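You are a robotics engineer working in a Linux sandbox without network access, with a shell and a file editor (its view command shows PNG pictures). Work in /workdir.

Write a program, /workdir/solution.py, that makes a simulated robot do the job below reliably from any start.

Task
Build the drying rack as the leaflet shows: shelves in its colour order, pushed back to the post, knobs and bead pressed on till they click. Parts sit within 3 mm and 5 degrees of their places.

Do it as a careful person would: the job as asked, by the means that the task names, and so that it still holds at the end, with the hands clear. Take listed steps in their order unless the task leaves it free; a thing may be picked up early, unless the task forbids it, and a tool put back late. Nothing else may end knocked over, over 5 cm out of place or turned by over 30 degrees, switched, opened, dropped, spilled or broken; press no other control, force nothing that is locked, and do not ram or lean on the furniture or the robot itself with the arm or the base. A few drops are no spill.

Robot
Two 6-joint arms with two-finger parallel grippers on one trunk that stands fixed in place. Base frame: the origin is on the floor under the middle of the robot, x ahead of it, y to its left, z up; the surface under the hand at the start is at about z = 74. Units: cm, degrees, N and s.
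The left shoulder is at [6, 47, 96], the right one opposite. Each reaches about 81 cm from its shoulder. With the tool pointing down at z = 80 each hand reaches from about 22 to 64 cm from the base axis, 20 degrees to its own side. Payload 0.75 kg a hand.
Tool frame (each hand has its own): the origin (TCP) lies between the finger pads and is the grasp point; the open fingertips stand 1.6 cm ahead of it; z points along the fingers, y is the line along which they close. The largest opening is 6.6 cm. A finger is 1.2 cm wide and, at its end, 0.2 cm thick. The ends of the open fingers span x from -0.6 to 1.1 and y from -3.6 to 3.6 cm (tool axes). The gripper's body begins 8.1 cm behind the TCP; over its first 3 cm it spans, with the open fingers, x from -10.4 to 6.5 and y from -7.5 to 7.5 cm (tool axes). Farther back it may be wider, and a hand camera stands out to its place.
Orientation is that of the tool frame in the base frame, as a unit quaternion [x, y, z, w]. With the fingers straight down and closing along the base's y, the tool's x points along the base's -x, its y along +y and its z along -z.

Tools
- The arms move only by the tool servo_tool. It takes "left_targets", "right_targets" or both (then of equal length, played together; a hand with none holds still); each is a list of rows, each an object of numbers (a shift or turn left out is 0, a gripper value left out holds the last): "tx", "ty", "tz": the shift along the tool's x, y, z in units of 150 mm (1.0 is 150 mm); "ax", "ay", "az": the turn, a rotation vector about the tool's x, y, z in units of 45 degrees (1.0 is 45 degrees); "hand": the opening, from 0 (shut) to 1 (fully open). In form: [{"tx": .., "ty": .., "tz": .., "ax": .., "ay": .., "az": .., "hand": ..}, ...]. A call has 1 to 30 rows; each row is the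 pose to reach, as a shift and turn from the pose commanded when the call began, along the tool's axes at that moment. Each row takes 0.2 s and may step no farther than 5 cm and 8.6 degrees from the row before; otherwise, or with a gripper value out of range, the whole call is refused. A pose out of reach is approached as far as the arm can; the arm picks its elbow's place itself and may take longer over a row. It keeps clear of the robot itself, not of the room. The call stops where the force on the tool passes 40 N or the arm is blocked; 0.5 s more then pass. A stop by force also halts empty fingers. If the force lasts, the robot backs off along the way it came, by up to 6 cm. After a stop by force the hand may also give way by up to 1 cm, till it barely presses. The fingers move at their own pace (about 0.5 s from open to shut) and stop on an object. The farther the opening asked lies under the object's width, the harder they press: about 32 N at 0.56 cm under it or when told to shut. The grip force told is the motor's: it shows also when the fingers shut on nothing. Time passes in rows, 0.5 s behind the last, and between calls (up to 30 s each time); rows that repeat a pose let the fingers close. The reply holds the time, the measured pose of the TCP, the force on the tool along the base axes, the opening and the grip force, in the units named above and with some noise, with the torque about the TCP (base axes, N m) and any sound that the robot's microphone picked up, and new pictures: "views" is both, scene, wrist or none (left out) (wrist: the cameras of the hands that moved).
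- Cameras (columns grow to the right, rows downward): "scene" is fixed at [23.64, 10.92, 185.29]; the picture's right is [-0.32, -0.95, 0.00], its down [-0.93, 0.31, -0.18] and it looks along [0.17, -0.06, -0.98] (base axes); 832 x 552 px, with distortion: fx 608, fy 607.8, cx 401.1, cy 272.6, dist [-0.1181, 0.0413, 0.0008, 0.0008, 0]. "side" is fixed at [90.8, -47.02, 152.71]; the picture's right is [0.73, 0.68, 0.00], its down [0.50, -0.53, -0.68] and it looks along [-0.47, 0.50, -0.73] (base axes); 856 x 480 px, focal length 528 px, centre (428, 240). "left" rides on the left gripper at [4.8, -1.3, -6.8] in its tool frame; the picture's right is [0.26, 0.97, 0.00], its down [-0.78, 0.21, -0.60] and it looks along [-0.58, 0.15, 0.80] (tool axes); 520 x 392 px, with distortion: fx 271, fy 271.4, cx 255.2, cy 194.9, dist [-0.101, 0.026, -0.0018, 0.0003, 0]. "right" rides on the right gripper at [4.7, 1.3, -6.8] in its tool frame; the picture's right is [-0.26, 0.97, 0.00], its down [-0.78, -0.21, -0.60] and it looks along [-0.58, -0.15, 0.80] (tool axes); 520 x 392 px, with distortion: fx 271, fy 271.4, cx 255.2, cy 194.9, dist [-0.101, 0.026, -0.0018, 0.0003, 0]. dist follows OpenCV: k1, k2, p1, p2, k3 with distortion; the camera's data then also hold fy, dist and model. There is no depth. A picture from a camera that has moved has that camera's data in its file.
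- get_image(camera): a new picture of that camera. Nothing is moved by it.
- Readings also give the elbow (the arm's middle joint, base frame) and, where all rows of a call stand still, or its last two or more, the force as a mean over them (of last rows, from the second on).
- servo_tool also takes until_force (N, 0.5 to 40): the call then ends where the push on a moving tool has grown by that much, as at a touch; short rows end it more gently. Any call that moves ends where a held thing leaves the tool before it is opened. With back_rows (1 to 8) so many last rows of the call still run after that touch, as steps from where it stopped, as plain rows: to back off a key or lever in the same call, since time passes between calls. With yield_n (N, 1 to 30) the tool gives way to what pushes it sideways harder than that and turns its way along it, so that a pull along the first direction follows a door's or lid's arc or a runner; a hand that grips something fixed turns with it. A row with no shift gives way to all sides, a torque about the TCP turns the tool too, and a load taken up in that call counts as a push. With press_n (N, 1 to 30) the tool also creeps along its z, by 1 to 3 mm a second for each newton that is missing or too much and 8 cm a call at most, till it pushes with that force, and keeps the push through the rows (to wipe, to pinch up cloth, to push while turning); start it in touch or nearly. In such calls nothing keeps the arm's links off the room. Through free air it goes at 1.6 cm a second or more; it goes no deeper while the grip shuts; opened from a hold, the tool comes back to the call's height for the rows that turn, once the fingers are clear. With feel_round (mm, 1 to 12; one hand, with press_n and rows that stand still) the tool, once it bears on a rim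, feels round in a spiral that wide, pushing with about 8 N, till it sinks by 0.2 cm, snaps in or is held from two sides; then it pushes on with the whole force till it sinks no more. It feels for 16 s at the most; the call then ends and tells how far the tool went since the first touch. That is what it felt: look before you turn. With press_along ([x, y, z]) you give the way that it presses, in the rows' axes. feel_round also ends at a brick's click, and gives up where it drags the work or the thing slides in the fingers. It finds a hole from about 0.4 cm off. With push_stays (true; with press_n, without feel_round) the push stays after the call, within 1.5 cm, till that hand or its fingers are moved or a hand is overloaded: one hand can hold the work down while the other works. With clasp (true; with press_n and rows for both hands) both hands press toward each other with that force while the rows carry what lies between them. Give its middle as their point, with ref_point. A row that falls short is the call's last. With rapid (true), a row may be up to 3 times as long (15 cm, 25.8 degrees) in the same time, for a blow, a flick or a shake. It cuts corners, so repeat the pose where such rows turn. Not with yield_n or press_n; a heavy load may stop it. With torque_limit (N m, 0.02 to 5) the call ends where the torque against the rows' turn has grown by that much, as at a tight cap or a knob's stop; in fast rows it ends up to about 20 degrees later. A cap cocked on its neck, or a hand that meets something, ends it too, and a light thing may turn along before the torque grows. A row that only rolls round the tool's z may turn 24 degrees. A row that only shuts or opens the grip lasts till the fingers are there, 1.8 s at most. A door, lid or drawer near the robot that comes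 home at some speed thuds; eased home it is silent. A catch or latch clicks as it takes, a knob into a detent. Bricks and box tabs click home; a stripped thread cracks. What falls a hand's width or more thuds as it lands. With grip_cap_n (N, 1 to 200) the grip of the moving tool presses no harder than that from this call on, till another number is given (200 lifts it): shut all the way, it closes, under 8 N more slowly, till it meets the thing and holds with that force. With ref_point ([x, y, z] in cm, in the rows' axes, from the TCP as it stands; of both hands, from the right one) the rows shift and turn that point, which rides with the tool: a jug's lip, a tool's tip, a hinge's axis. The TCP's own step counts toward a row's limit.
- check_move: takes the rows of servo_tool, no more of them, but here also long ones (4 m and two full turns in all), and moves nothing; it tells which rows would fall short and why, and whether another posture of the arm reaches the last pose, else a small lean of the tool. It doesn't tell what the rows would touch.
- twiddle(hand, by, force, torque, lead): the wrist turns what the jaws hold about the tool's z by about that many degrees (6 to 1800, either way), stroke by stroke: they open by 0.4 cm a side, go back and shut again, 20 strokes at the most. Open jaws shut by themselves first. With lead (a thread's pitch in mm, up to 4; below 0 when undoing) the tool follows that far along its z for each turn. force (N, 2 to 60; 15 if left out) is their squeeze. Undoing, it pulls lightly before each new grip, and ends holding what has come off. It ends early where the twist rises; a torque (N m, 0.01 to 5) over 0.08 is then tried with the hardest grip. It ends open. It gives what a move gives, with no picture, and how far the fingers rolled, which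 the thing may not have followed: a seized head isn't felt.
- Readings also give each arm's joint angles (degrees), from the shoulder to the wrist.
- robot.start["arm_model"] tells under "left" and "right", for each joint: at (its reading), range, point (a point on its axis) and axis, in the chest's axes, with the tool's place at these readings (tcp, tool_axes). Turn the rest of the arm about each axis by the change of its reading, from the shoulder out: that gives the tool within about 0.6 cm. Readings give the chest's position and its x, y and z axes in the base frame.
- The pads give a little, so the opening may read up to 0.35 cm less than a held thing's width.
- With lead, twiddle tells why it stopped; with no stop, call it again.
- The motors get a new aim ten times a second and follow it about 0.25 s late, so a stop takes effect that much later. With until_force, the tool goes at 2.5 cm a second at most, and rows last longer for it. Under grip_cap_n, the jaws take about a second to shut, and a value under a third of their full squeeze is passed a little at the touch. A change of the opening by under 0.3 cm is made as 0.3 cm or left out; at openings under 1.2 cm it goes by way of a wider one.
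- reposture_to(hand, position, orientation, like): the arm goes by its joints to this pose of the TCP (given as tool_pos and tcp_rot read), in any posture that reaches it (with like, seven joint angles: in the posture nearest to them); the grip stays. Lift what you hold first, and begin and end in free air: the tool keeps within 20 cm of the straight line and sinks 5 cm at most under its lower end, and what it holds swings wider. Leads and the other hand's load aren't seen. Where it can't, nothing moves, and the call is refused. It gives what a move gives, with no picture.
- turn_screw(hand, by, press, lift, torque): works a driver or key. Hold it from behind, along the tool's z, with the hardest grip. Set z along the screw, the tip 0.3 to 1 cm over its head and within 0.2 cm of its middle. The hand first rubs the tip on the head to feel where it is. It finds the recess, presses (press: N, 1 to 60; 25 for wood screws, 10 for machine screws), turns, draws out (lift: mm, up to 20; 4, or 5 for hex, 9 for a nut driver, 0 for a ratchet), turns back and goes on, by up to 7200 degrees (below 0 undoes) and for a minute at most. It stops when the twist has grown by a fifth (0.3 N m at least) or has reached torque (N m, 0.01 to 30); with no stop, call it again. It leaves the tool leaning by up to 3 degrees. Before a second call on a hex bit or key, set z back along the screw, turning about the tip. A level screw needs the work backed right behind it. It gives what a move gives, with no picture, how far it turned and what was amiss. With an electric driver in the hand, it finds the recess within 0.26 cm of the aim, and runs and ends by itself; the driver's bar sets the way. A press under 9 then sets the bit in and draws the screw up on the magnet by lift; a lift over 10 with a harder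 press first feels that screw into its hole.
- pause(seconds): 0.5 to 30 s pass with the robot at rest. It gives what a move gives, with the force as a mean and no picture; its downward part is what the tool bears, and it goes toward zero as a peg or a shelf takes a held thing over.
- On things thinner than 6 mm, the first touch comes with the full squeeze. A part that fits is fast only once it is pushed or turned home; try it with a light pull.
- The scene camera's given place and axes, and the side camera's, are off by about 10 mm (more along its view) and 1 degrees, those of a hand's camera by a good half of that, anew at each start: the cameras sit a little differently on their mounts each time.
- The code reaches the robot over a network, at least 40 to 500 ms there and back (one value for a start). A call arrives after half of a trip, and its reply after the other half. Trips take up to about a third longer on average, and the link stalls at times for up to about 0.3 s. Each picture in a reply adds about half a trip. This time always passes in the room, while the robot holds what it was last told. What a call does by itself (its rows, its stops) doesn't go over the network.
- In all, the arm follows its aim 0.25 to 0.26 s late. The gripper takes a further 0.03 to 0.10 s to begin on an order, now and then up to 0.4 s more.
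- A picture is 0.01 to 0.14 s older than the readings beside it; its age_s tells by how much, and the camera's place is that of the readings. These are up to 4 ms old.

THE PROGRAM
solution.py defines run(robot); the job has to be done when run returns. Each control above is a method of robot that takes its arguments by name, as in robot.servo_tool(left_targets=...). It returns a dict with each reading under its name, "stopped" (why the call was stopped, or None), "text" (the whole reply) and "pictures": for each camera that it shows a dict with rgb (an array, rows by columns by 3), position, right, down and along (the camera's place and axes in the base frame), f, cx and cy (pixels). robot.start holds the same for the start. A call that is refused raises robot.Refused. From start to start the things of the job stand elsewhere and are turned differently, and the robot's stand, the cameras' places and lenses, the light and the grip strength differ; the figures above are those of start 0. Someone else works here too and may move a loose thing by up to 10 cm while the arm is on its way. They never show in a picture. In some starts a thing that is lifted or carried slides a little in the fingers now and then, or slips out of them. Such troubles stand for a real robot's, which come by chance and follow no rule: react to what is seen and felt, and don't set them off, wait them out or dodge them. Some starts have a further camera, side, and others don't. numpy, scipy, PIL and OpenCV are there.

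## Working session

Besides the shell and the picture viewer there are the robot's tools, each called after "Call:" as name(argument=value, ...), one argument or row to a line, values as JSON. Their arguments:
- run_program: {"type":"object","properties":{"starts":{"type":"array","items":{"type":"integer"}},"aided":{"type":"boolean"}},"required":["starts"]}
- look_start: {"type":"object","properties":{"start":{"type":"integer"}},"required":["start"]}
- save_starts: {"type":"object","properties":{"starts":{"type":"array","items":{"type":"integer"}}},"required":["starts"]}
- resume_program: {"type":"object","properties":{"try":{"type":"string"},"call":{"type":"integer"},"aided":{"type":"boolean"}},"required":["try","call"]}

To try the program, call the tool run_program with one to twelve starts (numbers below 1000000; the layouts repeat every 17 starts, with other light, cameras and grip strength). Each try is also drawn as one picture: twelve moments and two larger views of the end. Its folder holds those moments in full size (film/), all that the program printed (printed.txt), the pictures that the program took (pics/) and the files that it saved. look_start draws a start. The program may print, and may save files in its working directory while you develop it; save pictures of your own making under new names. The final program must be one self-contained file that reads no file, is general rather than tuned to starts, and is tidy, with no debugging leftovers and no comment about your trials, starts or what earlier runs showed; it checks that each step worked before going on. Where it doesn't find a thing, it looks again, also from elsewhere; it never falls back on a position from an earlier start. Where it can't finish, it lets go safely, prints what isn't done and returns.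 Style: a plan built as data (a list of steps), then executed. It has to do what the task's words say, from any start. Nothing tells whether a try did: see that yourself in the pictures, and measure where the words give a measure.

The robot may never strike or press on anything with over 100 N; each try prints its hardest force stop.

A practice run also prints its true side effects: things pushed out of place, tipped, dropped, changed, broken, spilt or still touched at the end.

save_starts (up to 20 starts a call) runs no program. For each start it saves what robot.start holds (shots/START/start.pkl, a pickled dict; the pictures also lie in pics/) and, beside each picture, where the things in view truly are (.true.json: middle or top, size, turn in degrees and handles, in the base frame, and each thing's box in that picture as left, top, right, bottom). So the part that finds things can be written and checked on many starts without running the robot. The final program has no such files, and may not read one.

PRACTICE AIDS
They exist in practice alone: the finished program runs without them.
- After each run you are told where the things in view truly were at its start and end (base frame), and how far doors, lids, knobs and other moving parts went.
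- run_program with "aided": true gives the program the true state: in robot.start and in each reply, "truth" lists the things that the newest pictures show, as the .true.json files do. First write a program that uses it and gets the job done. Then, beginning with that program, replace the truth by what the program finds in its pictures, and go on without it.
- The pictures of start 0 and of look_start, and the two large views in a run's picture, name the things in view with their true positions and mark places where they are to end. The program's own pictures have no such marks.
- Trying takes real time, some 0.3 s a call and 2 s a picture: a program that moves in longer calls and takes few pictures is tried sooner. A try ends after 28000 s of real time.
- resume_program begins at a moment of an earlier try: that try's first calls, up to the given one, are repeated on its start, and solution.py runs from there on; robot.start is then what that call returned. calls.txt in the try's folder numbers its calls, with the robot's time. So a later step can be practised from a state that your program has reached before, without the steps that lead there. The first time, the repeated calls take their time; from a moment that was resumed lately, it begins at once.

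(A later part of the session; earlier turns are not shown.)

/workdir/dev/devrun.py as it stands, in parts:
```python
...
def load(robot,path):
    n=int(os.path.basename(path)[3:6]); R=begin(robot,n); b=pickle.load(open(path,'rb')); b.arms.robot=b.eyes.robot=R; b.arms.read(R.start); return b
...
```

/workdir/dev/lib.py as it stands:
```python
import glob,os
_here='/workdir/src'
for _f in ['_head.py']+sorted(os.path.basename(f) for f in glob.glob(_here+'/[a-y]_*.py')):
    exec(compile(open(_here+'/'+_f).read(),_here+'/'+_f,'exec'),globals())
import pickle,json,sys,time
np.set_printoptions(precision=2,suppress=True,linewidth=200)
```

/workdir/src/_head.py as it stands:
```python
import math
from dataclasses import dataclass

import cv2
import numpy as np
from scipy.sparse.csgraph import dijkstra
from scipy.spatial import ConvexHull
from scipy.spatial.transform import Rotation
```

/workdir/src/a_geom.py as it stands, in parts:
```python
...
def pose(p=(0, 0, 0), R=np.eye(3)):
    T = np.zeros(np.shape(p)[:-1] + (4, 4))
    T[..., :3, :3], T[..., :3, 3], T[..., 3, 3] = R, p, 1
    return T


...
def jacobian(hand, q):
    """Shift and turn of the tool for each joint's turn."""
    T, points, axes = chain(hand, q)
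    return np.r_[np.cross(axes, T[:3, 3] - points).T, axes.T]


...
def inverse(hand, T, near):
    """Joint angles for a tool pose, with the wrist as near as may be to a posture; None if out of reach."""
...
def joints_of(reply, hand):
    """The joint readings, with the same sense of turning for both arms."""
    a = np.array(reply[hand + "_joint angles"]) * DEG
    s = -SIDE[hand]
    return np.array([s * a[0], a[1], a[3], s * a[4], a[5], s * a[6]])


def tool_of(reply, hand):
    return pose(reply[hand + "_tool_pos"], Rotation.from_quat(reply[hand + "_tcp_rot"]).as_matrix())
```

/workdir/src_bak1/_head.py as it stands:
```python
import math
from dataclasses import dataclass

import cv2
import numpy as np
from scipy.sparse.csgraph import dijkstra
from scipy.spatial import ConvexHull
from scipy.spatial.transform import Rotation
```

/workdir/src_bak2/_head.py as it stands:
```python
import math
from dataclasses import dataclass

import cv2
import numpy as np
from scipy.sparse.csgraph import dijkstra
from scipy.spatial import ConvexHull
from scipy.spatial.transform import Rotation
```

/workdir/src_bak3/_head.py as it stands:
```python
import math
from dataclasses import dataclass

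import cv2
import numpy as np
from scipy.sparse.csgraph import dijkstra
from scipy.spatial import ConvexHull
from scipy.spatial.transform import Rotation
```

```bash
cd /workdir; cat dev/x10.py dev/leads.py; ls runs/020*; head -60 runs/020*/log.txt | cut -c1-200
```

```text
from devrun import *
def run(robot):
    R=begin(robot); b=Builder(R); lay=which_layout(robot.start); init_from_truth(b,lay); A=b.arms
    hand='left' if lay in(9,13) else 'right'; s=SIDE[hand]; b.rest(OTHER[hand])
    xy=np.array([50,5*s,93.]) if lay in(9,15) else np.array([44,8*s,94.])
    out=unit((xy-shoulder(hand))*[1,1,0]); tang=np.cross(EZ,out)
    goal=frame(xy,-EZ*math.cos(.35)+out*math.sin(.35),tang*(1 if lay in(9,15) else -1))@turn(EZ,0.3); N=np.array([0.38,0,13.]); P=apply(goal,N)
    b.travel(hand,moved(goal,EZ*3)); log('q',A.posture(hand)/DEG)
    def nose(): d=apply(A.tool(hand),N)-P; return np.array([d@out,d@tang,d[2]])
    def J(): return np.array([out,tang,EZ])@(lever(A.tool(hand)[:3,:3]@N)@jacobian(hand,A.posture(hand)))[:3]
    def arc(): d=nose(); j=J()[:,1]; return (d-j*d[2]/j[2])[:2]
    def along(hs,lock,free=True,slope=0): A.run(hand,A.readings(hand,[moved(goal,(EZ+slope*out)*h) for h in hs],N if lock else None),free=free)
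    def send(dq,n=3):
        lead=A.lead[hand]; q=b.belief.joints[hand]; C=forward(hand,q+lead.now); rows=[]
        for k in list(range(1,n+1))+[n]:
            D=inv(C)@forward(hand,q+lead.now+dq*k/n); rows.append(dict(zip(("tx","ty","tz","ax","ay","az"),map(float,np.r_[D[:3,3]/15,rotvec(D[:3,:3])/(45*DEG)]))))
        lead.now=lead.now+dq; A.read(R.servo_tool(**{hand+'_targets':rows})); return b.belief.joints[hand]-q
    for i in range(7):
        along(np.r_[0.7,0.55+0.8*np.array([1,1,.7,.42,.18,0])],True); a=nose(); along(np.linspace(nose()[2],0,6)[1:],True,False); log('A',a,nose())
    for i in range(8):
        along(np.r_[0.8,0.55+1.1*np.array([1,1,.75,.55,.35,.16,0])],False); a=nose(); along(np.linspace(nose()[2],0,6)[1:],False,False); log('B',a,nose())
    for i in range(9):
        j=J()[:,1]; along(np.r_[0.8,0.7+1.1*np.array([1,1,.75,.55,.35,.16,0])],False,True,j[0]/j[2]); seq=[arc()]; h=nose()[2]
        for k in range(5):
            if norm(arc())<0.05: break
            Jq=J(); M=(Jq[:2]-np.outer(Jq[:2,1]/Jq[2,1],Jq[2]))[:,[0,4]]; w=np.zeros(6); w[[0,4]]=-np.linalg.solve(M,arc()); L=A.lead[hand]
            w[np.abs(w)<0.025*DEG]=0; way=np.sign(w)
            dq=np.where(w!=0,w+way*L.play-L.now,0); got=send(dq,1); L.learn(way,np.abs(got)); seq.append(arc())
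        L=A.lead[hand]; dq=-L.now*np.array([1,0,1,1,1,1])*(0.8 if i%2 else 0); dq[1]=-nose()[2]/J()[2,1]+L.play[1]-L.now[1]; got=send(dq,4)
        log('C',i%2,'h %.2f'%h,*seq,'->',arc(),'%.2f'%nose()[2],got/DEG)
    finish()
from lib import *
run,hand,a,b=sys.argv[1],sys.argv[2],int(sys.argv[3]),int(sys.argv[4])
C=pickle.load(open(f'/workdir/runs/{run}/calls.pkl','rb'))
st=pickle.load(open(f'/workdir/shots/{int(run.split("start")[1])%17}/start.pkl','rb'))
cmd=tool_of(st,hand); qc=joints_of(st,hand)
for n,k,kw,r in C:
    if k!='servo_tool': continue
    rows=kw.get(hand+'_targets')
    q=inverse(hand,tool_of(r,hand),joints_of(r,hand))
    if q is None: q=joints_of(r,hand)
    if rows:
        path=[cmd@pose(np.array([x.get(k,0) for k in('tx','ty','tz')])*15,rot(np.array([x.get(k,0) for k in('ax','ay','az')])*45*DEG)) for x in rows]
        cmd=path[-1]; qs=[inverse(hand,T,q) for T in path]
        if a<=n<=b:
            print(n,len(rows),'q',q/DEG,'lead',(qs[-1]-q)/DEG if qs[-1] is not None else None,'sh',np.array([x[1] if x is not None else np.nan for x in qs])[[0,len(qs)//2,-1]]/DEG,'el',np.array([x[2] if x is not None else np.nan for x in qs])[[0,len(qs)//2,-1]]/DEG,'F',r[hand+'_contact_force'][2])
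        if r['stopped'] or any('reach' in k for k in r): cmd=tool_of(r,hand); print(n,'reset')
runs/020_start13:
calls.pkl
calls.txt
film
film.png
log.txt
pics
printed.txt
solution.py

runs/020_start15:
calls.pkl
calls.txt
film
film.png
log.txt
pics
printed.txt
solution.py

runs/020_start16:
calls.pkl
calls.txt
film
film.png
log.txt
pics
printed.txt
solution.py

runs/020_start9:
calls.pkl
calls.txt
film
film.png
log.txt
pics
printed.txt
solution.py
==> runs/020_start13/log.txt <==
   2    6.4 q [ -45.84   25.28   74.4    -0.17   61.02 -162.91]
   4   10.6 A [-0.14  0.26  0.47] [ 0.04  0.09 -0.1 ]
   6   15.0 A [ 0.21 -0.06  0.95] [-0.09 -0.17 -0.25]
   8   19.2 A [-0.12 -0.06  0.25] [-0.   -0.09  0.05]
  10   23.5 A [-0.09 -0.08  0.26] [-0.06 -0.    0.11]
  12   27.7 A [ 0.14 -0.06  0.74] [ 0.06 -0.13  0.34]
  14   32.0 A [0.04 0.02 0.51] [-0.08 -0.1  -0.16]
  16   36.3 A [-0.13 -0.01  0.3 ] [-0.03 -0.04  0.16]
  18   41.1 B [-0.04 -0.17  0.52] [-0.01 -0.02  0.09]
  20   46.0 B [0.04 0.02 0.54] [-0.06  0.01 -0.18]
  22   50.9 B [-0.11  0.01  0.49] [-0.07  0.03 -0.1 ]
  24   55.7 B [0.04 0.09 0.53] [ 0.05  0.11 -0.05]
  26   61.0 B [-0.03 -0.08  0.58] [-0.02 -0.07 -0.19]
  28   65.8 B [-0.02 -0.09  0.56] [0.06 0.05 0.08]
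  30   70.7 B [ 0.08 -0.14  0.51] [-0.05  0.02 -0.13]
  32   75.5 B [-0.03  0.07  0.57] [-0.04 -0.01  0.03]
  36   82.7 C 0 h 0.44 [-0.11  0.15] [0.01 0.13] [-0.01 -0.01] -> [-0.03 -0.03] 0.00 [-0.12  0.47  0.08  0.21 -0.05 -0.36]
  41   90.9 C 1 h 0.82 [-0.1  -0.01] [-0.1  -0.01] [-0.05 -0.01] [0. 0.] -> [ 0.03 -0.01] -0.03 [ 0.05  0.88 -0.09 -0.13  0.02  0.14]
  43   95.8 C 0 h 0.59 [0.04 0.02] -> [0.06 0.03] -0.26 [-0.07  0.57  0.54  0.18 -0.58 -0.27]
  45  100.7 C 1 h 0.75 [-0.03 -0.01] -> [-0.18 -0.03] -0.30 [-0.01  0.68  0.57 -0.01 -0.3   0.03]
  48  106.6 C 0 h 0.71 [0.  0.1] [0.03 0.03] -> [ 0.12 -0.07] 0.03 [-0.12  0.66  0.08  0.06 -0.26 -0.21]
  53  114.9 C 1 h 0.60 [-0.01 -0.11] [-0.01 -0.11] [-0.02 -0.06] [-0.01  0.01] -> [0.01 0.12] -0.30 [-0.05  0.95 -0.08  0.34  0.04 -0.31]
  59  124.3 C 0 h 0.70 [-0.02 -0.1 ] [ 0.03 -0.09] [ 0.03 -0.09] [ 0.03 -0.07] [ 0.02 -0.01] -> [0.   0.04] -0.06 [ 0.19  0.75 -0.08 -0.3   0.11  0.25]
  62  130.3 C 1 h 0.64 [-0.01  0.08] [-0.04  0.03] -> [-0.15 -0.04] -0.25 [-0.18  0.67  0.13  0.23  0.09 -0.29]
  64  135.2 C 0 h 0.69 [-0.04  0.02] -> [-0.05  0.15] -0.04 [-0.04  0.31  0.79  0.35 -0.78 -0.25]

==> runs/020_start15/log.txt <==
   2    5.3 q [43.9  40.83 50.29 -0.03 69.64 17.41]
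   4    9.3 A [ 0.19 -0.11  0.88] [-0.08 -0.13  0.02]
   6   13.3 A [-0.05 -0.05  0.66] [-0.07 -0.07 -0.04]
   8   17.4 A [-0.07 -0.15  0.49] [ 0.05  0.07 -0.07]
  10   21.4 A [-0.02 -0.05  0.35] [ 0.06 -0.04  0.06]
  12   25.5 A [ 0.05 -0.04  0.81] [ 0.11 -0.01  0.2 ]
  14   29.5 A [0.02 0.04 0.51] [0.11 0.03 0.32]
  16   33.5 A [ 0.03 -0.09  0.5 ] [-0.06 -0.08 -0.1 ]
  18   38.4 B [-0.08  0.02  0.02] [-0.13  0.04 -0.38]
  20   43.2 B [-0.04  0.    0.27] [-0.03 -0.03 -0.22]
  22   48.2 B [-0.08  0.14  0.37] [-0.   -0.06 -0.09]
  24   52.9 B [-0.01 -0.13  0.5 ] [ 0.06 -0.04  0.14]
  26   57.5 B [ 0.04 -0.18  0.54] [ 0.02 -0.13  0.09]
  28   62.1 B [-0.02  0.03  0.41] [0.04 0.03 0.13]
  30   66.7 B [ 0.01 -0.07  0.61] [0.02 0.08 0.24]
  32   71.3 B [-0.07 -0.03  0.31] [-0.07  0.02  0.08]
  34   75.6 C 0 h 0.48 [0.03 0.03] -> [ 0.07 -0.09] 0.11 [-0.    0.11  0.48 -0.21 -0.48  0.05]
  39   83.3 C 1 h 0.73 [0.04 0.07] [-0.15  0.08] [-0.05  0.04] [0.02 0.03] -> [-0.1  -0.02] -0.02 [-0.06  0.72 -0.05  0.02  0.27 -0.01]
  46   93.1 C 0 h 0.68 [ 0.  -0.1] [-0.05 -0.07] [-0.04  0.21] [ 0.05 -0.08] [ 0.   -0.05] [ 0.   -0.05] -> [ 0.09 -0.02] 0.64 [ 0.08  0.07  0.09 -0.12 -0.26  0.23]
  53  102.4 C 1 h 0.75 [-0.09 -0.03] [-0.09 -0.03] [-0.09 -0.03] [-0.09 -0.03] [-0.09 -0.03] [-0.09 -0.03] -> [ 0.01 -0.05] 0.34 [-0.02  0.11  0.59  0.01 -0.7  -0.03]
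  60  112.1 C 0 h 0.74 [ 0.08 -0.05] [-0.06  0.04] [ 0.17 -0.03] [ 0.17 -0.03] [ 0.17 -0.03] [ 0.17 -0.03] -> [0.01 0.08] 0.54 [ 0.11  0.19 -0.   -0.03  0.33  0.26]
  67  121.5 C 1 h 0.67 [-0.08  0.03] [-0.08  0.04] [-0.08  0.04] [-0.15  0.02] [-0.15  0.02] [-0.15  0.02] -> [-0.09 -0.11] 0.42 [-0.05  0.01  0.47 -0.13 -0.52 -0.13]
  74  130.9 C 0 h 0.73 [-0.08  0.09] [ 0.09 -0.08] [ 0.08 -0.07] [ 0.08 -0.07] [ 0.08 -0.07] [ 0.08 -0.07] -> [-0.   -0.03] 0.33 [ 0.08  0.45 -0.14 -0.09  0.28  0.01]
  78  137.2 C 1 h 0.73 [-0.05  0.18] [-0.19  0.07] [0.02 0.04] -> [ 0.08 -0.07] 0.42 [ 0.01  0.08  0.32 -0.23 -0.4  -0.18]
  85  146.9 C 0 h 0.67 [-0.05  0.09] [-0.04  0.03] [-0.04  0.03] [-0.04  0.03] [-0.04  0.03] [-0.04  0.03] -> [-0.04 -0.09] 0.22 [-0.01 -0.    0.88 -0.21 -0.76  0.04]

==> runs/020_start16/log.txt <==
   2    7.5 q [  45.7    25.1    74.79    0.31   60.92 -162.93]
   4   11.7 A [0.2  0.05 0.82] [-0.02 -0.12 -0.04]
   6   16.0 A [-0.03 -0.07  0.41] [-0.01 -0.01 -0.02]
   8   20.2 A [-0.03 -0.02  0.52] [-0.01 -0.04  0.04]
  10   24.5 A [0.02 0.22 0.7 ] [0.09 0.03 0.23]
  12   28.7 A [-0.03 -0.02  0.42] [ 0.03 -0.05  0.18]
  14   32.9 A [ 0.14 -0.07  0.7 ] [-0.03  0.01  0.05]
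  16   37.1 A [0.03 0.01 0.67] [ 0.09 -0.02  0.11]
  18   41.9 B [0.04 0.2  0.47] [-0.    0.01 -0.15]
  20   46.7 B [-0.02 -0.09  0.4 ] [ 0.01  0.05 -0.11]
  22   52.0 B [-0.08 -0.11  0.19] [-0.16  0.05 -0.28]
  24   56.8 B [0.03 0.05 0.55] [-0.23 -0.03 -0.23]
  26   61.6 B [-0.03 -0.05  0.63] [-0.07 -0.05  0.02]
  28   66.4 B [-0.07 -0.11  0.63] [-0.04  0.05 -0.04]
  30   71.6 B [-0.03 -0.03  0.44] [ 0.01  0.08 -0.02]
  32   76.4 B [ 0.08 -0.03  0.7 ] [ 0.1  -0.03  0.17]
  39   86.5 C 0 h 0.74 [0.06 0.07] [-0.18 -0.09] [-0.11 -0.04] [-0.08  0.24] [-0.06 -0.07] [-0.04 -0.02] -> [ 0.11 -0.02] -0.03 [ 0.01  0.47  0.17 -0.   -0.48 -0.22]
  46   96.9 C 1 h 0.44 [-0.09 -0.04] [-0.08  0.16] [0.04 0.08] [0.02 0.07] [ 0.02 -0.05] [ 0.02 -0.06] -> [-0.06 -0.09] -0.10 [ 0.03  0.41  0.18 -0.1  -0.01  0.21]
  53  107.3 C 0 h 0.64 [0.01 0.11] [0.05 0.01] [-0.15 -0.04] [ 0.07 -0.05] [-0.16 -0.  ] [-0.02 -0.02] -> [ 0.06 -0.11] -0.18 [-0.03  0.64  0.12 -0.12 -0.3   0.02]
  60  117.9 C 1 h 0.64 [ 0.06 -0.08] [-0.26 -0.09] [ 0.06 -0.05] [-0.17 -0.06] [-0.05 -0.03] [-0.05 -0.03] -> [ 0.02 -0.01] 0.16 [ 0.07  0.32  0.15 -0.1  -0.29  0.25]
  64  124.9 C 0 h 0.79 [0.09 0.09] [0.06 0.07] [0.01 0.05] -> [-0.15  0.05] -0.09 [-0.02  0.62 -0.01  0.06  0.33 -0.13]
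  67  130.8 C 1 h 0.70 [ 0.   -0.11] [-0.03 -0.03] -> [-0.04  0.06] 0.06 [ 0.01  0.44  0.22  0.16 -0.21 -0.06]
  69  135.7 C 0 h 0.62 [-0.01  0.02] -> [-0.03  0.03] -0.12 [ 0.02  0.41  0.6  -0.03 -0.59  0.06]
  71  140.5 C 1 h 0.51 [0.03 0.02] -> [ 0.04 -0.01] 0.18 [-0.03  0.19  0.26 -0.01 -0.29 -0.13]
  73  145.3 C 0 h 0.74 [-0.03  0.01] -> [0.01 0.04] 0.09 [-0.1   0.39  0.53  0.27 -0.62 -0.32]

==> runs/020_start9/log.txt <==
   2    5.1 q [-43.52  40.13  51.48   0.15  68.93  17.38]
   4    9.1 A [ 0.28 -0.25  1.29] [ 0.11 -0.14  0.27]
   6   13.1 A [0.17 0.07 0.98] [ 0.01 -0.04  0.14]
   8   17.1 A [ 0.1  -0.01  0.42] [ 0.03 -0.17  0.18]
  10   21.1 A [0.03 0.03 0.55] [-0.01 -0.01 -0.03]
  12   25.2 A [0.03 0.02 0.59] [-0.04 -0.02 -0.08]
  14   29.2 A [ 0.01 -0.2   0.7 ] [ 0.04 -0.1   0.19]
  16   33.2 A [-0.   -0.1   0.22] [-0.05 -0.05 -0.11]
  18   38.2 B [-0.3  -0.05 -0.55] [-0.19 -0.05 -0.8 ]
  20   43.0 B [-0.1  -0.2   0.27] [-0.15  0.04 -0.48]
  22   47.6 B [-0.11 -0.03  0.27] [-0.05 -0.02  0.06]
  24   52.2 B [-0.1  -0.05  0.34] [-0.02 -0.03  0.01]
  26   56.8 B [-0.12 -0.04  0.31] [ 0.05 -0.02  0.13]
  28   62.0 B [0.   0.04 0.63] [0.06 0.03 0.17]
  30   66.6 B [-0.01 -0.08  0.4 ] [ 0.02 -0.08  0.07]
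  32   71.2 B [-0.04  0.05  0.66] [ 0.02 -0.07  0.29]
  35   76.4 C 0 h 0.56 [0.01 0.15] [0.   0.05] -> [-0.09 -0.09] -0.09 [-0.13  0.37  0.37  0.02 -0.15 -0.09]
  42   86.1 C 1 h 0.46 [ 0.03 -0.14] [-0.24 -0.09] [-0.22  0.04] [-0.25 -0.07] [ 0.03 -0.12] [ 0.03 -0.12] -> [ 0.07 -0.11] 0.18 [ 0.09  0.15 -0.01 -0.18 -0.06  0.14]
  49   95.7 C 0 h 0.81 [ 0.05 -0.05] [-0.17  0.16] [-0.11  0.06] [0.01 0.07] [-0.13  0.05] [ 0.16 -0.1 ] -> [ 0.14 -0.03] 0.03 [-0.06  0.5   0.13  0.27 -0.09 -0.09]
  55  104.3 C 1 h 0.59 [0.09 0.03] [-0.44  0.01] [0.1  0.09] [0.01 0.05] [-0.03  0.02] -> [-0.04 -0.  ] 0.35 [-0.08  0.09  0.25  0.12 -0.2  -0.11]
  57  108.6 C 0 h 0.68 [-0.03 -0.01] -> [-0.04 -0.01] 0.02 [ 0.01  0.41  0.36 -0.01 -0.29  0.11]
  60  114.2 C 1 h 0.77 [-0.02 -0.14] [-0.01 -0.02] -> [ 0.07 -0.06] 0.40 [-0.04  0.1   0.51  0.01 -0.61 -0.04]
  66  122.4 C 0 h 0.65 [-0.06  0.07] [-0.17 -0.14] [ 0.13 -0.  ] [0.07 0.09] [0.03 0.03] -> [ 0.05 -0.08] 0.64 [-0.04 -0.01  0.11 -0.12 -0.12  0.09]
  73  131.6 C 1 h 0.67 [-0.11 -0.08] [-0.08 -0.02] [-0.1  -0.02] [-0.1  -0.02] [-0.1  -0.02] [-0.11 -0.02] -> [-0.19 -0.06] 0.00 [-0.04  0.23  0.7   0.01 -0.44 -0.  ]
  75  135.8 C 0 h 0.71 [-0.03 -0.  ] -> [-0.13  0.04] 0.20 [ 0.05  0.34  0.15 -0.04  0.08  0.07]
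```

```bash
cd /workdir; python - <<'E'
import pickle
C=pickle.load(open('runs/021_start15/calls.pkl','rb'))
for c in C[134:137]:
    print(c[0],c[1],{k:(v if k=='camera' else len(v) if isinstance(v,list) else v) for k,v in c[2].items()}); print(c[3])
E
grep -n "" runs/021_start15/calls.txt | sed -n 130,140p | cut -c1-250
```

```text
135 get_image {'camera': 'left'}
{'stopped': None, 'taken': '', 'truth': [{'name': 'rack base', 'centre': [44.2, -0.3, 75.0], 'size': [17.6, 15.2, 2.0], 'yaw': -93.0, 'tilt': 0, 'foot_top_z': [74.0, 76.0]}, {'name': 'side panel', 'centre': [43.7, 5.4, 85.1], 'size': [1.7, 11.0, 21.5], 'yaw': -93.0, 'tilt': 0, 'foot_top_z': [74.4, 95.9]}, {'name': 'side panel', 'centre': [43.1, -6.0, 85.1], 'size': [1.7, 11.0, 21.5], 'yaw': 87.0, 'tilt': 0, 'foot_top_z': [74.4, 95.9]}, {'name': 'stop post', 'centre': [49.8, -0.6, 84.0], 'size': [1.2, 1.2, 15.0], 'yaw': -123.0, 'tilt': 1, 'foot_top_z': [76.4, 91.5]}, {'name': 'yoke', 'centre': [51.8, -30.0, 76.0], 'size': [16.0, 5.2, 0.9], 'yaw': -90.0, 'tilt': 0, 'foot_top_z': [75.6, 76.5]}, {'name': 'handle rod', 'centre': [52.1, 22.9, 76.1], 'size': [2.2, 2.2, 16.4], 'yaw': 0.0, 'tilt': 90, 'foot_top_z': [74.8, 77.4]}, {'name': 'slatted shelf', 'centre': [32.2, 18.7, 75.5], 'size': [11.1, 16.0, 1.9], 'yaw': -90.0, 'tilt': 0, 'foot_top_z': [74.6, 76.5]}, {'name': 'slatted shelf', 'centre': [32.2, -39.3, 75.5], 'size': [11.1, 16.0, 1.9], 'yaw': -90.0, 'tilt': 0, 'foot_top_z': [74.6, 76.5]}, {'name': 'slatted shelf', 'centre': [31.0, 40.8, 75.5], 'size': [11.1, 16.0, 1.9], 'yaw': 169.0, 'tilt': 0, 'foot_top_z': [74.6, 76.5]}, {'name': 'slatted shelf', 'centre': [32.2, -24.7, 75.5], 'size': [11.1, 16.0, 1.9], 'yaw': -90.0, 'tilt': 0, 'foot_top_z': [74.6, 76.5]}, {'name': 'end bead', 'centre': [45.1, -20.5, 75.7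], 'size': [2.2, 2.2, 2.0], 'yaw': -180.0, 'tilt': 90, 'foot_top_z': [74.5, 76.8]}, {'name': 'shelf knob', 'centre': [46.1, 18.3, 75.5], 'size': [2.1, 2.1, 1.8], 'yaw': 1.0, 'tilt': 0, 'foot_top_z': [74.6, 76.4]}, {'name': 'shelf knob', 'centre': [34.8, -13.0, 74.9], 'size': [2.1, 2.1, 1.8], 'yaw': -35.0, 'tilt': 0, 'foot_top_z': [74.0, 75.8]}, {'name': 'shelf knob', 'centre': [58.1, 26.2, 74.9], 'size': [2.1, 2.1, 1.8], 'yaw': 79.0, 'tilt': 0, 'foot_top_z': [74.0, 75.8]}, {'name': 'shelf knob', 'centre': [45.0, -36.0, 75.5], 'size': [2.1, 2.1, 1.8], 'yaw': 90.0, 'tilt': 0, 'foot_top_z': [74.6, 76.4]}, {'name': 'leaflet', 'centre': [77.3, -7.4, 87.3], 'size': [42.0, 19.3, 26.5], 'yaw': -95.0, 'tilt': 0, 'foot_top_z': [74.0, 100.5]}]}
136 servo_tool {'left_targets': 6}
{'stopped': None, 'time': 223.3, 'left_tool_pos': [49.88, -0.5, 91.84], 'left_tcp_rot': [0.613, 0.758, -0.143, 0.172], 'left_contact_force': [12.9, -11.8, 3.0], 'left_moment': [0.22, 0.17, -0.03], 'left_grip_width': 1.06, 'left_gripper_force': 32.9, 'left_joint angles': [42.7, 52.4, 0.0, 37.1, 15.9, 69.8, -38.1], 'left_elbow': [26.09, 28.39, 109.6], 'right_tool_pos': [30.44, -32.66, 104.96], 'right_tcp_rot': [-0.27, 0.96, 0.022, 0.072], 'right_contact_force': [5.8, 3.0, 3.4], 'right_moment': [-0.07, 0.09, -0.02], 'right_grip_width': 2.27, 'right_gripper_force': 0.0, 'right_joint angles': [30.2, -19.9, 0.0, 112.8, 0.3, 78.5, -1.3], 'right_elbow': [2.0, -49.31, 126.21], "left joints allow a turn about the tool's z of": [130.0, -210.0], 'chest position': [-0.01, 0.02, 95.99], 'chest axes': [[1.0, 0.0, 0.0], [0.0, 1.0, 0.0], [0.0, 0.0, 1.0]], 'truth': [{'name': 'rack base', 'centre': [44.2, -0.3, 75.0], 'size': [17.6, 15.2, 2.0], 'yaw': -93.0, 'tilt': 0, 'foot_top_z': [74.0, 76.0]}, {'name': 'side panel', 'centre':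 [43.7, 5.4, 85.1], 'size': [1.7, 11.0, 21.5], 'yaw': -93.0, 'tilt': 0, 'foot_top_z': [74.4, 95.9]}, {'name': 'side panel', 'centre': [43.1, -6.0, 85.1], 'size': [1.7, 11.0, 21.5], 'yaw': 87.0, 'tilt': 0, 'foot_top_z': [74.4, 95.9]}, {'name': 'stop post', 'centre': [49.8, -0.7, 83.5], 'size': [1.2, 1.2, 15.0], 'yaw': -123.0, 'tilt': 1, 'foot_top_z': [76.0, 91.0]}, {'name': 'yoke', 'centre': [51.8, -30.0, 76.0], 'size': [16.0, 5.2, 0.9], 'yaw': -90.0, 'tilt': 0, 'foot_top_z': [75.6, 76.5]}, {'name': 'handle rod', 'centre': [52.1, 22.9, 76.1], 'size': [2.2, 2.2, 16.4], 'yaw': 0.0, 'tilt': 90, 'foot_top_z': [74.8, 77.4]}, {'name': 'slatted shelf', 'centre': [32.2, 18.7, 75.5], 'size': [11.1, 16.0, 1.9], 'yaw': -90.0, 'tilt': 0, 'foot_top_z': [74.6, 76.5]}, {'name': 'slatted shelf', 'centre': [32.2, -39.3, 75.5], 'size': [11.1, 16.0, 1.9], 'yaw': -90.0, 'tilt': 0, 'foot_top_z': [74.6, 76.5]}, {'name': 'slatted shelf', 'centre': [31.0, 40.8, 75.5], 'size': [11.1, 16.0, 1.9], 'yaw': 169.0, 'tilt': 0, 'foot_top_z': [74.6, 76.5]}, {'name': 'slatted shelf', 'centre': [32.2, -24.7, 75.5], 'size': [11.1, 16.0, 1.9], 'yaw': -90.0, 'tilt': 0, 'foot_top_z': [74.6, 76.5]}, {'name': 'end bead', 'centre': [45.1, -20.5, 75.7], 'size': [2.2, 2.2, 2.0], 'yaw': -180.0, 'tilt': 90, 'foot_top_z': [74.5, 76.8]}, {'name': 'shelf knob', 'centre': [46.1, 18.3, 75.5], 'size': [2.1, 2.1, 1.8], 'yaw': 1.0, 'tilt': 0, 'foot_top_z': [74.6, 76.4]}, {'name': 'shelf knob', 'centre': [34.8, -13.0, 74.9], 'size': [2.1, 2.1, 1.8], 'yaw': -35.0, 'tilt': 0, 'foot_top_z': [74.0, 75.8]}, {'name': 'shelf knob', 'centre': [58.1, 26.2, 74.9], 'size': [2.1, 2.1, 1.8], 'yaw': 79.0, 'tilt': 0, 'foot_top_z': [74.0, 75.8]}, {'name': 'shelf knob', 'centre': [45.0, -36.0, 75.5], 'size': [2.1, 2.1, 1.8], 'yaw': 90.0, 'tilt':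 0, 'foot_top_z': [74.6, 76.4]}, {'name': 'leaflet', 'centre': [77.3, -7.4, 87.3], 'size': [42.0, 19.3, 26.5], 'yaw': -95.0, 'tilt': 0, 'foot_top_z': [74.0, 100.5]}]}
137 servo_tool {'left_targets': 12}
{'stopped': None, 'time': 226.4, 'left_tool_pos': [49.8, -0.37, 92.39], 'left_tcp_rot': [0.614, 0.757, -0.143, 0.17], 'left_contact_force': [15.2, -13.1, 0.3], 'left_moment': [0.17, 0.08, -0.06], 'left_grip_width': 1.06, 'left_gripper_force': 33.5, 'left_joint angles': [42.7, 52.4, 0.0, 36.1, 15.7, 71.1, -37.9], 'left_elbow': [26.09, 28.39, 109.6], 'right_tool_pos': [30.44, -32.66, 104.97], 'right_tcp_rot': [-0.27, 0.96, 0.022, 0.072], 'right_contact_force': [5.9, 3.4, 2.8], 'right_moment': [-0.1, 0.07, -0.03], 'right_grip_width': 2.27, 'right_gripper_force': 0.1, 'right_joint angles': [30.2, -19.9, 0.0, 112.8, 0.3, 78.5, -1.3], 'right_elbow': [2.0, -49.31, 126.21], "left joints allow a turn about the tool's z of": [130.0, -210.0], 'chest position': [-0.01, 0.02, 95.99], 'chest axes': [[1.0, 0.0, 0.0], [0.0, 1.0, 0.0], [0.0, 0.0, 1.0]], 'truth': [{'name': 'rack base', 'centre': [44.2, -0.3, 75.0], 'size': [17.6, 15.2, 2.0], 'yaw': -93.0, 'tilt': 0, 'foot_top_z': [74.0, 76.0]}, {'name': 'side panel', 'centre': [43.7, 5.4, 85.1], 'size': [1.7, 11.0, 21.5], 'yaw': -93.0, 'tilt': 0, 'foot_top_z': [74.4, 95.9]}, {'name': 'side panel', 'centre': [43.1, -6.0, 85.1], 'size': [1.7, 11.0, 21.5], 'yaw': 87.0, 'tilt': 0, 'foot_top_z': [74.4, 95.9]}, {'name': 'stop post', 'centre': [49.6, -0.5, 84.0], 'size': [1.2, 1.2, 15.0], 'yaw': -123.0, 'tilt': 2, 'foot_top_z': [76.5, 91.6]}, {'name': 'yoke', 'centre': [51.8, -30.0, 76.0], 'size': [16.0, 5.2, 0.9], 'yaw': -90.0, 'tilt': 0, 'foot_top_z': [75.6, 76.5]}, {'name': 'handle rod', 'centre': [52.1, 22.9, 76.1], 'size': [2.2, 2.2, 16.4],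 'yaw': 0.0, 'tilt': 90, 'foot_top_z': [74.8, 77.4]}, {'name': 'slatted shelf', 'centre': [32.2, 18.7, 75.5], 'size': [11.1, 16.0, 1.9], 'yaw': -90.0, 'tilt': 0, 'foot_top_z': [74.6, 76.5]}, {'name': 'slatted shelf', 'centre': [32.2, -39.3, 75.5], 'size': [11.1, 16.0, 1.9], 'yaw': -90.0, 'tilt': 0, 'foot_top_z': [74.6, 76.5]}, {'name': 'slatted shelf', 'centre': [31.0, 40.8, 75.5], 'size': [11.1, 16.0, 1.9], 'yaw': 169.0, 'tilt': 0, 'foot_top_z': [74.6, 76.5]}, {'name': 'slatted shelf', 'centre': [32.2, -24.7, 75.5], 'size': [11.1, 16.0, 1.9], 'yaw': -90.0, 'tilt': 0, 'foot_top_z': [74.6, 76.5]}, {'name': 'end bead', 'centre': [45.1, -20.5, 75.7], 'size': [2.2, 2.2, 2.0], 'yaw': -180.0, 'tilt': 90, 'foot_top_z': [74.5, 76.8]}, {'name': 'shelf knob', 'centre': [46.1, 18.3, 75.5], 'size': [2.1, 2.1, 1.8], 'yaw': 1.0, 'tilt': 0, 'foot_top_z': [74.6, 76.4]}, {'name': 'shelf knob', 'centre': [34.8, -13.0, 74.9], 'size': [2.1, 2.1, 1.8], 'yaw': -35.0, 'tilt': 0, 'foot_top_z': [74.0, 75.8]}, {'name': 'shelf knob', 'centre': [58.1, 26.2, 74.9], 'size': [2.1, 2.1, 1.8], 'yaw': 79.0, 'tilt': 0, 'foot_top_z': [74.0, 75.8]}, {'name': 'shelf knob', 'centre': [45.0, -36.0, 75.5], 'size': [2.1, 2.1, 1.8], 'yaw': 90.0, 'tilt': 0, 'foot_top_z': [74.6, 76.4]}, {'name': 'leaflet', 'centre': [77.3, -7.4, 87.3], 'size': [42.0, 19.3, 26.5], 'yaw': -95.0, 'tilt': 0, 'foot_top_z': [74.0, 100.5]}]}
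130:130 210.6 s get_image
131:131 213.5 s servo_tool
132:132 218.3 s servo_tool
133:133 218.4 s get_image
134:134 221.2 s servo_tool
135:135 221.2 s get_image
136:136 223.3 s servo_tool
137:137 226.4 s servo_tool
138:138 226.5 s get_image
139:139 228.9 s servo_tool
140:140 231.9 s servo_tool
```

```bash
cd /workdir/dev; cat > s1.py <<'E'
from lib import *
run,hand=sys.argv[1],sys.argv[2]
C=pickle.load(open(f'/workdir/runs/{run}/calls.pkl','rb'))
st=pickle.load(open(f'/workdir/shots/{int(run.split("start")[1])%17}/start.pkl','rb'))
cmd=tool_of(st,hand); last=None
for n,k,kw,r in C:
    if k!='servo_tool': continue
    rows=kw.get(hand+'_targets')
    q=inverse(hand,tool_of(r,hand),joints_of(r,hand))
    if rows:
        x=rows[-1]; v=np.array([x.get(k,0) for k in('tx','ty','tz','ax','ay','az')])
        cmd=cmd@pose(v[:3]*15,rot(v[3:]*45*DEG)); qc=inverse(hand,cmd,q)
        tau=jacobian(hand,q).T@np.r_[r[hand+'_contact_force'],np.array(r[hand+'_moment'])*100]
        if last is not None and int(sys.argv[3])<=n<=int(sys.argv[4]): print(n,len(rows),np.round(v*1000).astype(int),'dq',(q-last)/DEG,'lead',(qc-q)/DEG,'tau/K',-tau/STIFFNESS/DEG)
        last=q
E
python s1.py 020_start15 right 30 86
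```

```text
30 6 [18 14 35 -5  2  3] dq [ 0.02  0.11  0.52  0.25 -0.65  0.06] lead [ 0.1   0.17  0.99 -0.11 -0.84  0.19] tau/K [-0.03  0.5   0.41 -0.01  0.25  0.01]
31 11 [-13   0 -34   3  -1  -2] dq [ 0.04  0.   -0.22 -0.3   0.4  -0.11] lead [ 0.06  0.02  0.42  0.01 -0.3   0.3 ] tau/K [0.34 0.56 0.61 0.23 0.55 0.11]
32 6 [  8 -12  32  -3   0   7] dq [ 0.01 -0.02  0.5   0.06 -0.53  0.25] lead [-0.14  0.19  0.63  0.15 -0.65  0.08] tau/K [-0.02  0.21  0.05 -0.01 -0.08 -0.07]
33 10 [ -73   23 -169  -13  -41   -6] dq [-0.04  0.76 -2.23  0.12  1.66  0.04] lead [-0.1  -2.28  1.08  0.03 -0.76 -0.22] tau/K [ 0.02  0.3   1.    0.01  1.46 -0.08]
34 5 [ 72 -23 174  18  57   0] dq [-0.    0.11  0.48 -0.21 -0.48  0.05] lead [-0.09  0.32  0.54  0.24 -0.26 -0.27] tau/K [0.08 0.4  0.26 0.02 0.12 0.01]
35 12 [ -67   35 -196  -20  -62   -5] dq [ 0.05 -0.52 -0.09  0.18  0.14 -0.36] lead [ 0.04 -2.17  0.72  0.04 -0.44  0.08] tau/K [-0.02  0.2   0.92 -0.01  1.39 -0.03]
36 2 [  0 -16   0   3   4   5] dq [-0.03 -0.39  0.66  0.07 -0.17 -0.04] lead [-0.15 -1.78  0.06 -0.02 -0.08  0.12] tau/K [0.06 0.36 1.01 0.05 1.4  0.01]
37 2 [-19   2   0  -5 -17   1] dq [-0.03  0.08 -0.2  -0.02 -0.03  0.34] lead [-0.17 -1.86  0.26 -0.01 -0.85 -0.23] tau/K [ 0.06 -0.67 -0.55  0.06 -0.43  0.1 ]
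38 2 [ 3 -1  0  1  3  0] dq [ 0.02  0.05 -0.1  -0.07 -0.07  0.01] lead [-0.2  -1.91  0.36  0.06 -0.66 -0.24] tau/K [ 0.06 -0.18  0.2   0.01  0.44  0.06]
39 5 [ 81 -18 172  19  61   3] dq [-0.06  0.72 -0.05  0.02  0.27 -0.01] lead [-0.03  0.01  0.46 -0.01 -0.76  0.02] tau/K [-0.13 -0.25 -0.58 -0.09 -0.81 -0.05]
40 12 [ -58   24 -173  -13  -50   -9] dq [ 0.08 -0.18 -0.83 -0.32  0.51  0.02] lead [ 0.01 -2.39  1.2   0.16 -0.93 -0.21] tau/K [ 0.13  0.29  1.01  0.04  1.47 -0.01]
41 2 [ 2  7  0 -1  0 -2] dq [ 0.13 -0.2   0.34 -0.22 -0.17  0.19] lead [-0.01 -2.19  0.86  0.38 -0.76 -0.4 ] tau/K [0.06 0.28 0.86 0.01 1.23 0.02]
42 2 [ 2  6  0 -1  0 -2] dq [-0.   -0.14  0.23  0.54 -0.23 -0.39] lead [ 0.07 -2.04  0.63 -0.16 -0.54 -0.01] tau/K [0.16 0.04 0.68 0.1  1.11 0.01]
43 2 [-13 -27   0   2  -5   9] dq [-0.13 -0.12  0.29 -0.27 -0.41  0.05] lead [-0.22 -1.93  0.34  0.12 -0.31 -0.06] tau/K [-0.07 -0.18  0.32 -0.02  0.71  0.01]
44 2 [ 9 20  0 -2  3 -6] dq [-0.01  0.01 -0.02  0.07  0.11 -0.02] lead [ 0.09 -1.94  0.36  0.05 -0.29 -0.04] tau/K [ 0.09 -0.12  0.34  0.    0.69  0.01]
45 2 [0 0 0 0 0 0] dq [0. 0. 0. 0. 0. 0.] lead [ 0.09 -1.94  0.36  0.05 -0.29 -0.04] tau/K [0.13 0.01 0.41 0.03 0.7  0.  ]
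46 5 [ 69 -21 165  16  54   0] dq [ 0.08  0.07  0.09 -0.12 -0.26  0.23] lead [ 0.01  0.55  0.23  0.16 -0.02 -0.26] tau/K [-0.04  0.52  0.36 -0.    0.18 -0.03]
47 10 [ -62    5 -171  -18  -51    7] dq [-0.23  0.19 -0.72  0.48  0.97 -0.21] lead [-0.01 -2.3   1.09 -0.1  -0.92 -0.08] tau/K [-0.3   0.15  0.89 -0.15  1.39 -0.01]
48 2 [ 2 -1  0  1  2  0] dq [0. 0. 0. 0. 0. 0.] lead [-0.01 -2.3   1.09 -0.1  -0.82 -0.08] tau/K [-0.01  0.18  0.91 -0.04  1.38 -0.04]
49 2 [-1  0  0  0 -1  0] dq [0. 0. 0. 0. 0. 0.] lead [-0.01 -2.3   1.09 -0.1  -0.85 -0.08] tau/K [-0.04  0.42  1.06 -0.05  1.46 -0.11]
50 2 [-1  0  0  0 -1  0] dq [0. 0. 0. 0. 0. 0.] lead [-0.01 -2.3   1.09 -0.1  -0.88 -0.08] tau/K [ 0.01  0.19  0.94 -0.04  1.44 -0.11]
51 2 [-1  0  0  0 -1  0] dq [0. 0. 0. 0. 0. 0.] lead [-0.01 -2.3   1.09 -0.1  -0.9  -0.08] tau/K [-0.27  0.33  0.96 -0.13  1.36  0.01]
52 2 [-1  0  0  0 -1  0] dq [0. 0. 0. 0. 0. 0.] lead [-0.01 -2.3   1.09 -0.1  -0.93 -0.08] tau/K [ 0.17  0.18  0.92  0.06  1.41 -0.1 ]
53 5 [ 70 -20 177  17  59   3] dq [-0.02  0.11  0.59  0.01 -0.7  -0.03] lead [ 0.01  0.54  0.04 -0.03  0.05  0.04] tau/K [-0.15  0.13 -0.09 -0.12 -0.23 -0.13]
54 12 [ -61   30 -179  -15  -63   -4] dq [ 0.19 -0.16 -0.36 -0.4   0.17  0.15] lead [ 0.05 -2.24  0.89  0.08 -0.57  0.06] tau/K [ 0.02  0.21  0.91 -0.01  1.36 -0.08]
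55 2 [ 8  2  0  2  7 -1] dq [ 0.06 -0.23  0.41  0.04 -0.06  0.08] lead [ 0.05 -2.01  0.47  0.04 -0.2  -0.02] tau/K [ 0.4   0.09  0.82  0.19  1.3  -0.  ]
56 2 [-19 -10   0  -3 -15   4] dq [-0.06 -0.07  0.16 -0.01 -0.61 -0.08] lead [-0.11 -1.93  0.31  0.06 -0.25  0.07] tau/K [-0.13 -0.17  0.26 -0.03  0.58  0.  ]
57 2 [10 12  0  0  6 -4] dq [0. 0. 0. 0. 0. 0.] lead [ 0.1  -1.93  0.31  0.05  0.03  0.07] tau/K [-0.04 -0.07  0.5  -0.04  0.92  0.04]
58 2 [2 0 0 0 2 0] dq [0. 0. 0. 0. 0. 0.] lead [ 0.11 -1.93  0.31  0.05  0.1   0.07] tau/K [-0.03 -0.    0.55 -0.05  0.94 -0.05]
59 2 [2 0 0 0 1 0] dq [0. 0. 0. 0. 0. 0.] lead [ 0.12 -1.93  0.31  0.05  0.16  0.07] tau/K [-0.16  0.07  0.62 -0.1   1.01  0.04]
60 5 [ 71 -22 170  17  55   0] dq [ 0.11  0.19 -0.   -0.03  0.33  0.26] lead [ 0.01  0.5   0.3   0.08 -0.17 -0.19] tau/K [-0.05  0.41  0.26 -0.    0.09  0.08]
61 10 [ -64    6 -172  -18  -51    0] dq [-0.09  0.34 -1.    0.12  1.01 -0.13] lead [-0.15 -2.45  1.3   0.16 -1.01 -0.36] tau/K [ 0.    0.3   0.97 -0.    1.4   0.06]
62 2 [ 6 -1  0  2  5  0] dq [ 0.01 -0.02  0.04 -0.   -0.02  0.01] lead [-0.15 -2.42  1.27  0.16 -0.74 -0.37] tau/K [-0.13  0.34  0.99 -0.11  1.4   0.01]
63 2 [-1  0  0  0 -1  0] dq [0. 0. 0. 0. 0. 0.] lead [-0.16 -2.42  1.27  0.16 -0.79 -0.37] tau/K [-0.17  0.33  0.95 -0.11  1.35 -0.04]
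64 2 [-1 -1  0  0 -1  0] dq [-0.02 -0.18  0.32  0.01 -0.14 -0.03] lead [-0.15 -2.25  0.95  0.16 -0.67 -0.34] tau/K [ 0.02  0.31  1.   -0.01  1.45 -0.08]
65 2 [-6  2  0 -2 -6  0] dq [0. 0. 0. 0. 0. 0.] lead [-0.15 -2.25  0.95  0.16 -0.95 -0.34] tau/K [-0.05 -0.24  0.26 -0.04  0.64 -0.09]
66 2 [-1  0  0  0 -1  0] dq [0. 0. 0. 0. 0. 0.] lead [-0.15 -2.25  0.95  0.16 -0.99 -0.34] tau/K [ 0.05 -0.26  0.23  0.01  0.6  -0.01]
67 5 [ 76 -19 172  20  62   3] dq [-0.05  0.01  0.47 -0.13 -0.52 -0.13] lead [-0.01  0.51  0.22  0.21 -0.07  0.03] tau/K [-0.01  0.26  0.05  0.01 -0.09  0.07]
68 10 [ -64   28 -177  -22  -62   -8] dq [ 0.04 -0.26 -0.02  0.29  0.   -0.29] lead [ 0.04 -2.06  0.59  0.01 -0.52  0.02] tau/K [ 0.17  0.15  0.79  0.08  1.2  -0.02]
69 2 [-13 -15   0   0  -8   5] dq [-0.25 -0.22  0.47  0.24 -0.73 -0.35] lead [ 0.03 -1.84  0.12 -0.23 -0.13  0.36] tau/K [-0.13  0.18  0.83 -0.05  1.23  0.  ]
70 2 [ 5  8  0  0  3 -3] dq [ 0.01 -0.02  0.04 -0.   -0.02  0.01] lead [ 0.16 -1.82  0.08 -0.23 -0.01  0.35] tau/K [-0.01 -0.26  0.23 -0.04  0.63 -0.05]
71 2 [1 1 0 0 0 0] dq [0. 0. 0. 0. 0. 0.] lead [ 0.18 -1.82  0.08 -0.23 -0.01  0.35] tau/K [-0.09 -0.16  0.33 -0.08  0.72 -0.08]
72 2 [1 1 0 0 1 0] dq [0. 0. 0. 0. 0. 0.] lead [ 0.2  -1.82  0.08 -0.23  0.02  0.36] tau/K [0.17 0.17 0.5  0.06 0.76 0.02]
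73 2 [1 1 0 0 1 0] dq [0. 0. 0. 0. 0. 0.] lead [ 0.22 -1.82  0.08 -0.23  0.04  0.36] tau/K [ 0.16 -0.19  0.29  0.04  0.68 -0.04]
74 5 [ 69 -22 165  17  54   0] dq [ 0.08  0.45 -0.14 -0.09  0.28  0.01] lead [ 0.14  0.28  0.21 -0.14 -0.23  0.34] tau/K [-0.14 -0.06 -0.49 -0.04 -0.75 -0.04]
75 10 [ -54   26 -164  -12  -47    1] dq [ 0.24  0.27 -1.32 -0.14  1.21  0.28] lead [ 0.08 -2.41  1.4  -0.19 -1.07  0.37] tau/K [ 0.24  0.28  0.93  0.09  1.34 -0.03]
76 2 [  3 -22   0   5   8   6] dq [-0.03 -0.36  0.89 -0.14 -0.46  0.25] lead [-0.17 -2.05  0.5  -0.04 -0.23  0.12] tau/K [0.04 0.24 0.95 0.   1.4  0.04]
77 2 [-15   7   0  -5 -15  -1] dq [-0.06  0.15 -0.29  0.09 -0.17  0.03] lead [-0.08 -2.2   0.79 -0.13 -0.76  0.09] tau/K [-0.03  0.08  0.66  0.    1.04 -0.02]
78 5 [ 81 -17 174  17  63  -1] dq [ 0.01  0.08  0.32 -0.23 -0.4  -0.18] lead [-0.01  0.47  0.36  0.19 -0.04  0.25] tau/K [-0.15  0.48  0.39 -0.12  0.26 -0.04]
79 12 [ -60   19 -178  -17  -55    2] dq [ 0.02  0.1  -0.75  0.26  0.9   0.1 ] lead [-0.03 -2.45  1.36 -0.06 -0.98  0.24] tau/K [-0.12  0.21  0.87 -0.11  1.3  -0.14]
80 2 [  3 -11   0   3   5   3] dq [ 0.   -0.12  0.21 -0.13 -0.2   0.38] lead [-0.17 -2.33  1.15  0.07 -0.54 -0.14] tau/K [-0.14  0.23  0.96 -0.1   1.47 -0.01]
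81 2 [-3  3  0 -1 -3 -1] dq [0. 0. 0. 0. 0. 0.] lead [-0.14 -2.33  1.15  0.07 -0.7  -0.14] tau/K [-0.06  0.11  0.89 -0.05  1.46 -0.01]
82 2 [ 0 -1  0  0  0  0] dq [0. 0. 0. 0. 0. 0.] lead [-0.15 -2.33  1.15  0.07 -0.71 -0.14] tau/K [0.17 0.19 0.83 0.07 1.29 0.12]
83 2 [ 0 -1  0  0  0  0] dq [0. 0. 0. 0. 0. 0.] lead [-0.16 -2.33  1.15  0.07 -0.72 -0.14] tau/K [-0.05  0.19  0.92 -0.06  1.43 -0.09]
84 2 [0 0 0 0 0 0] dq [0. 0. 0. 0. 0. 0.] lead [-0.17 -2.33  1.15  0.07 -0.73 -0.14] tau/K [ 0.01  0.2   0.89 -0.02  1.39 -0.08]
85 5 [ 77 -24 185  19  60   0] dq [-0.01 -0.    0.88 -0.21 -0.76  0.04] lead [-0.16  0.53  0.25  0.28  0.03 -0.18] tau/K [-0.03  0.4   0.36 -0.02  0.29  0.06]
```

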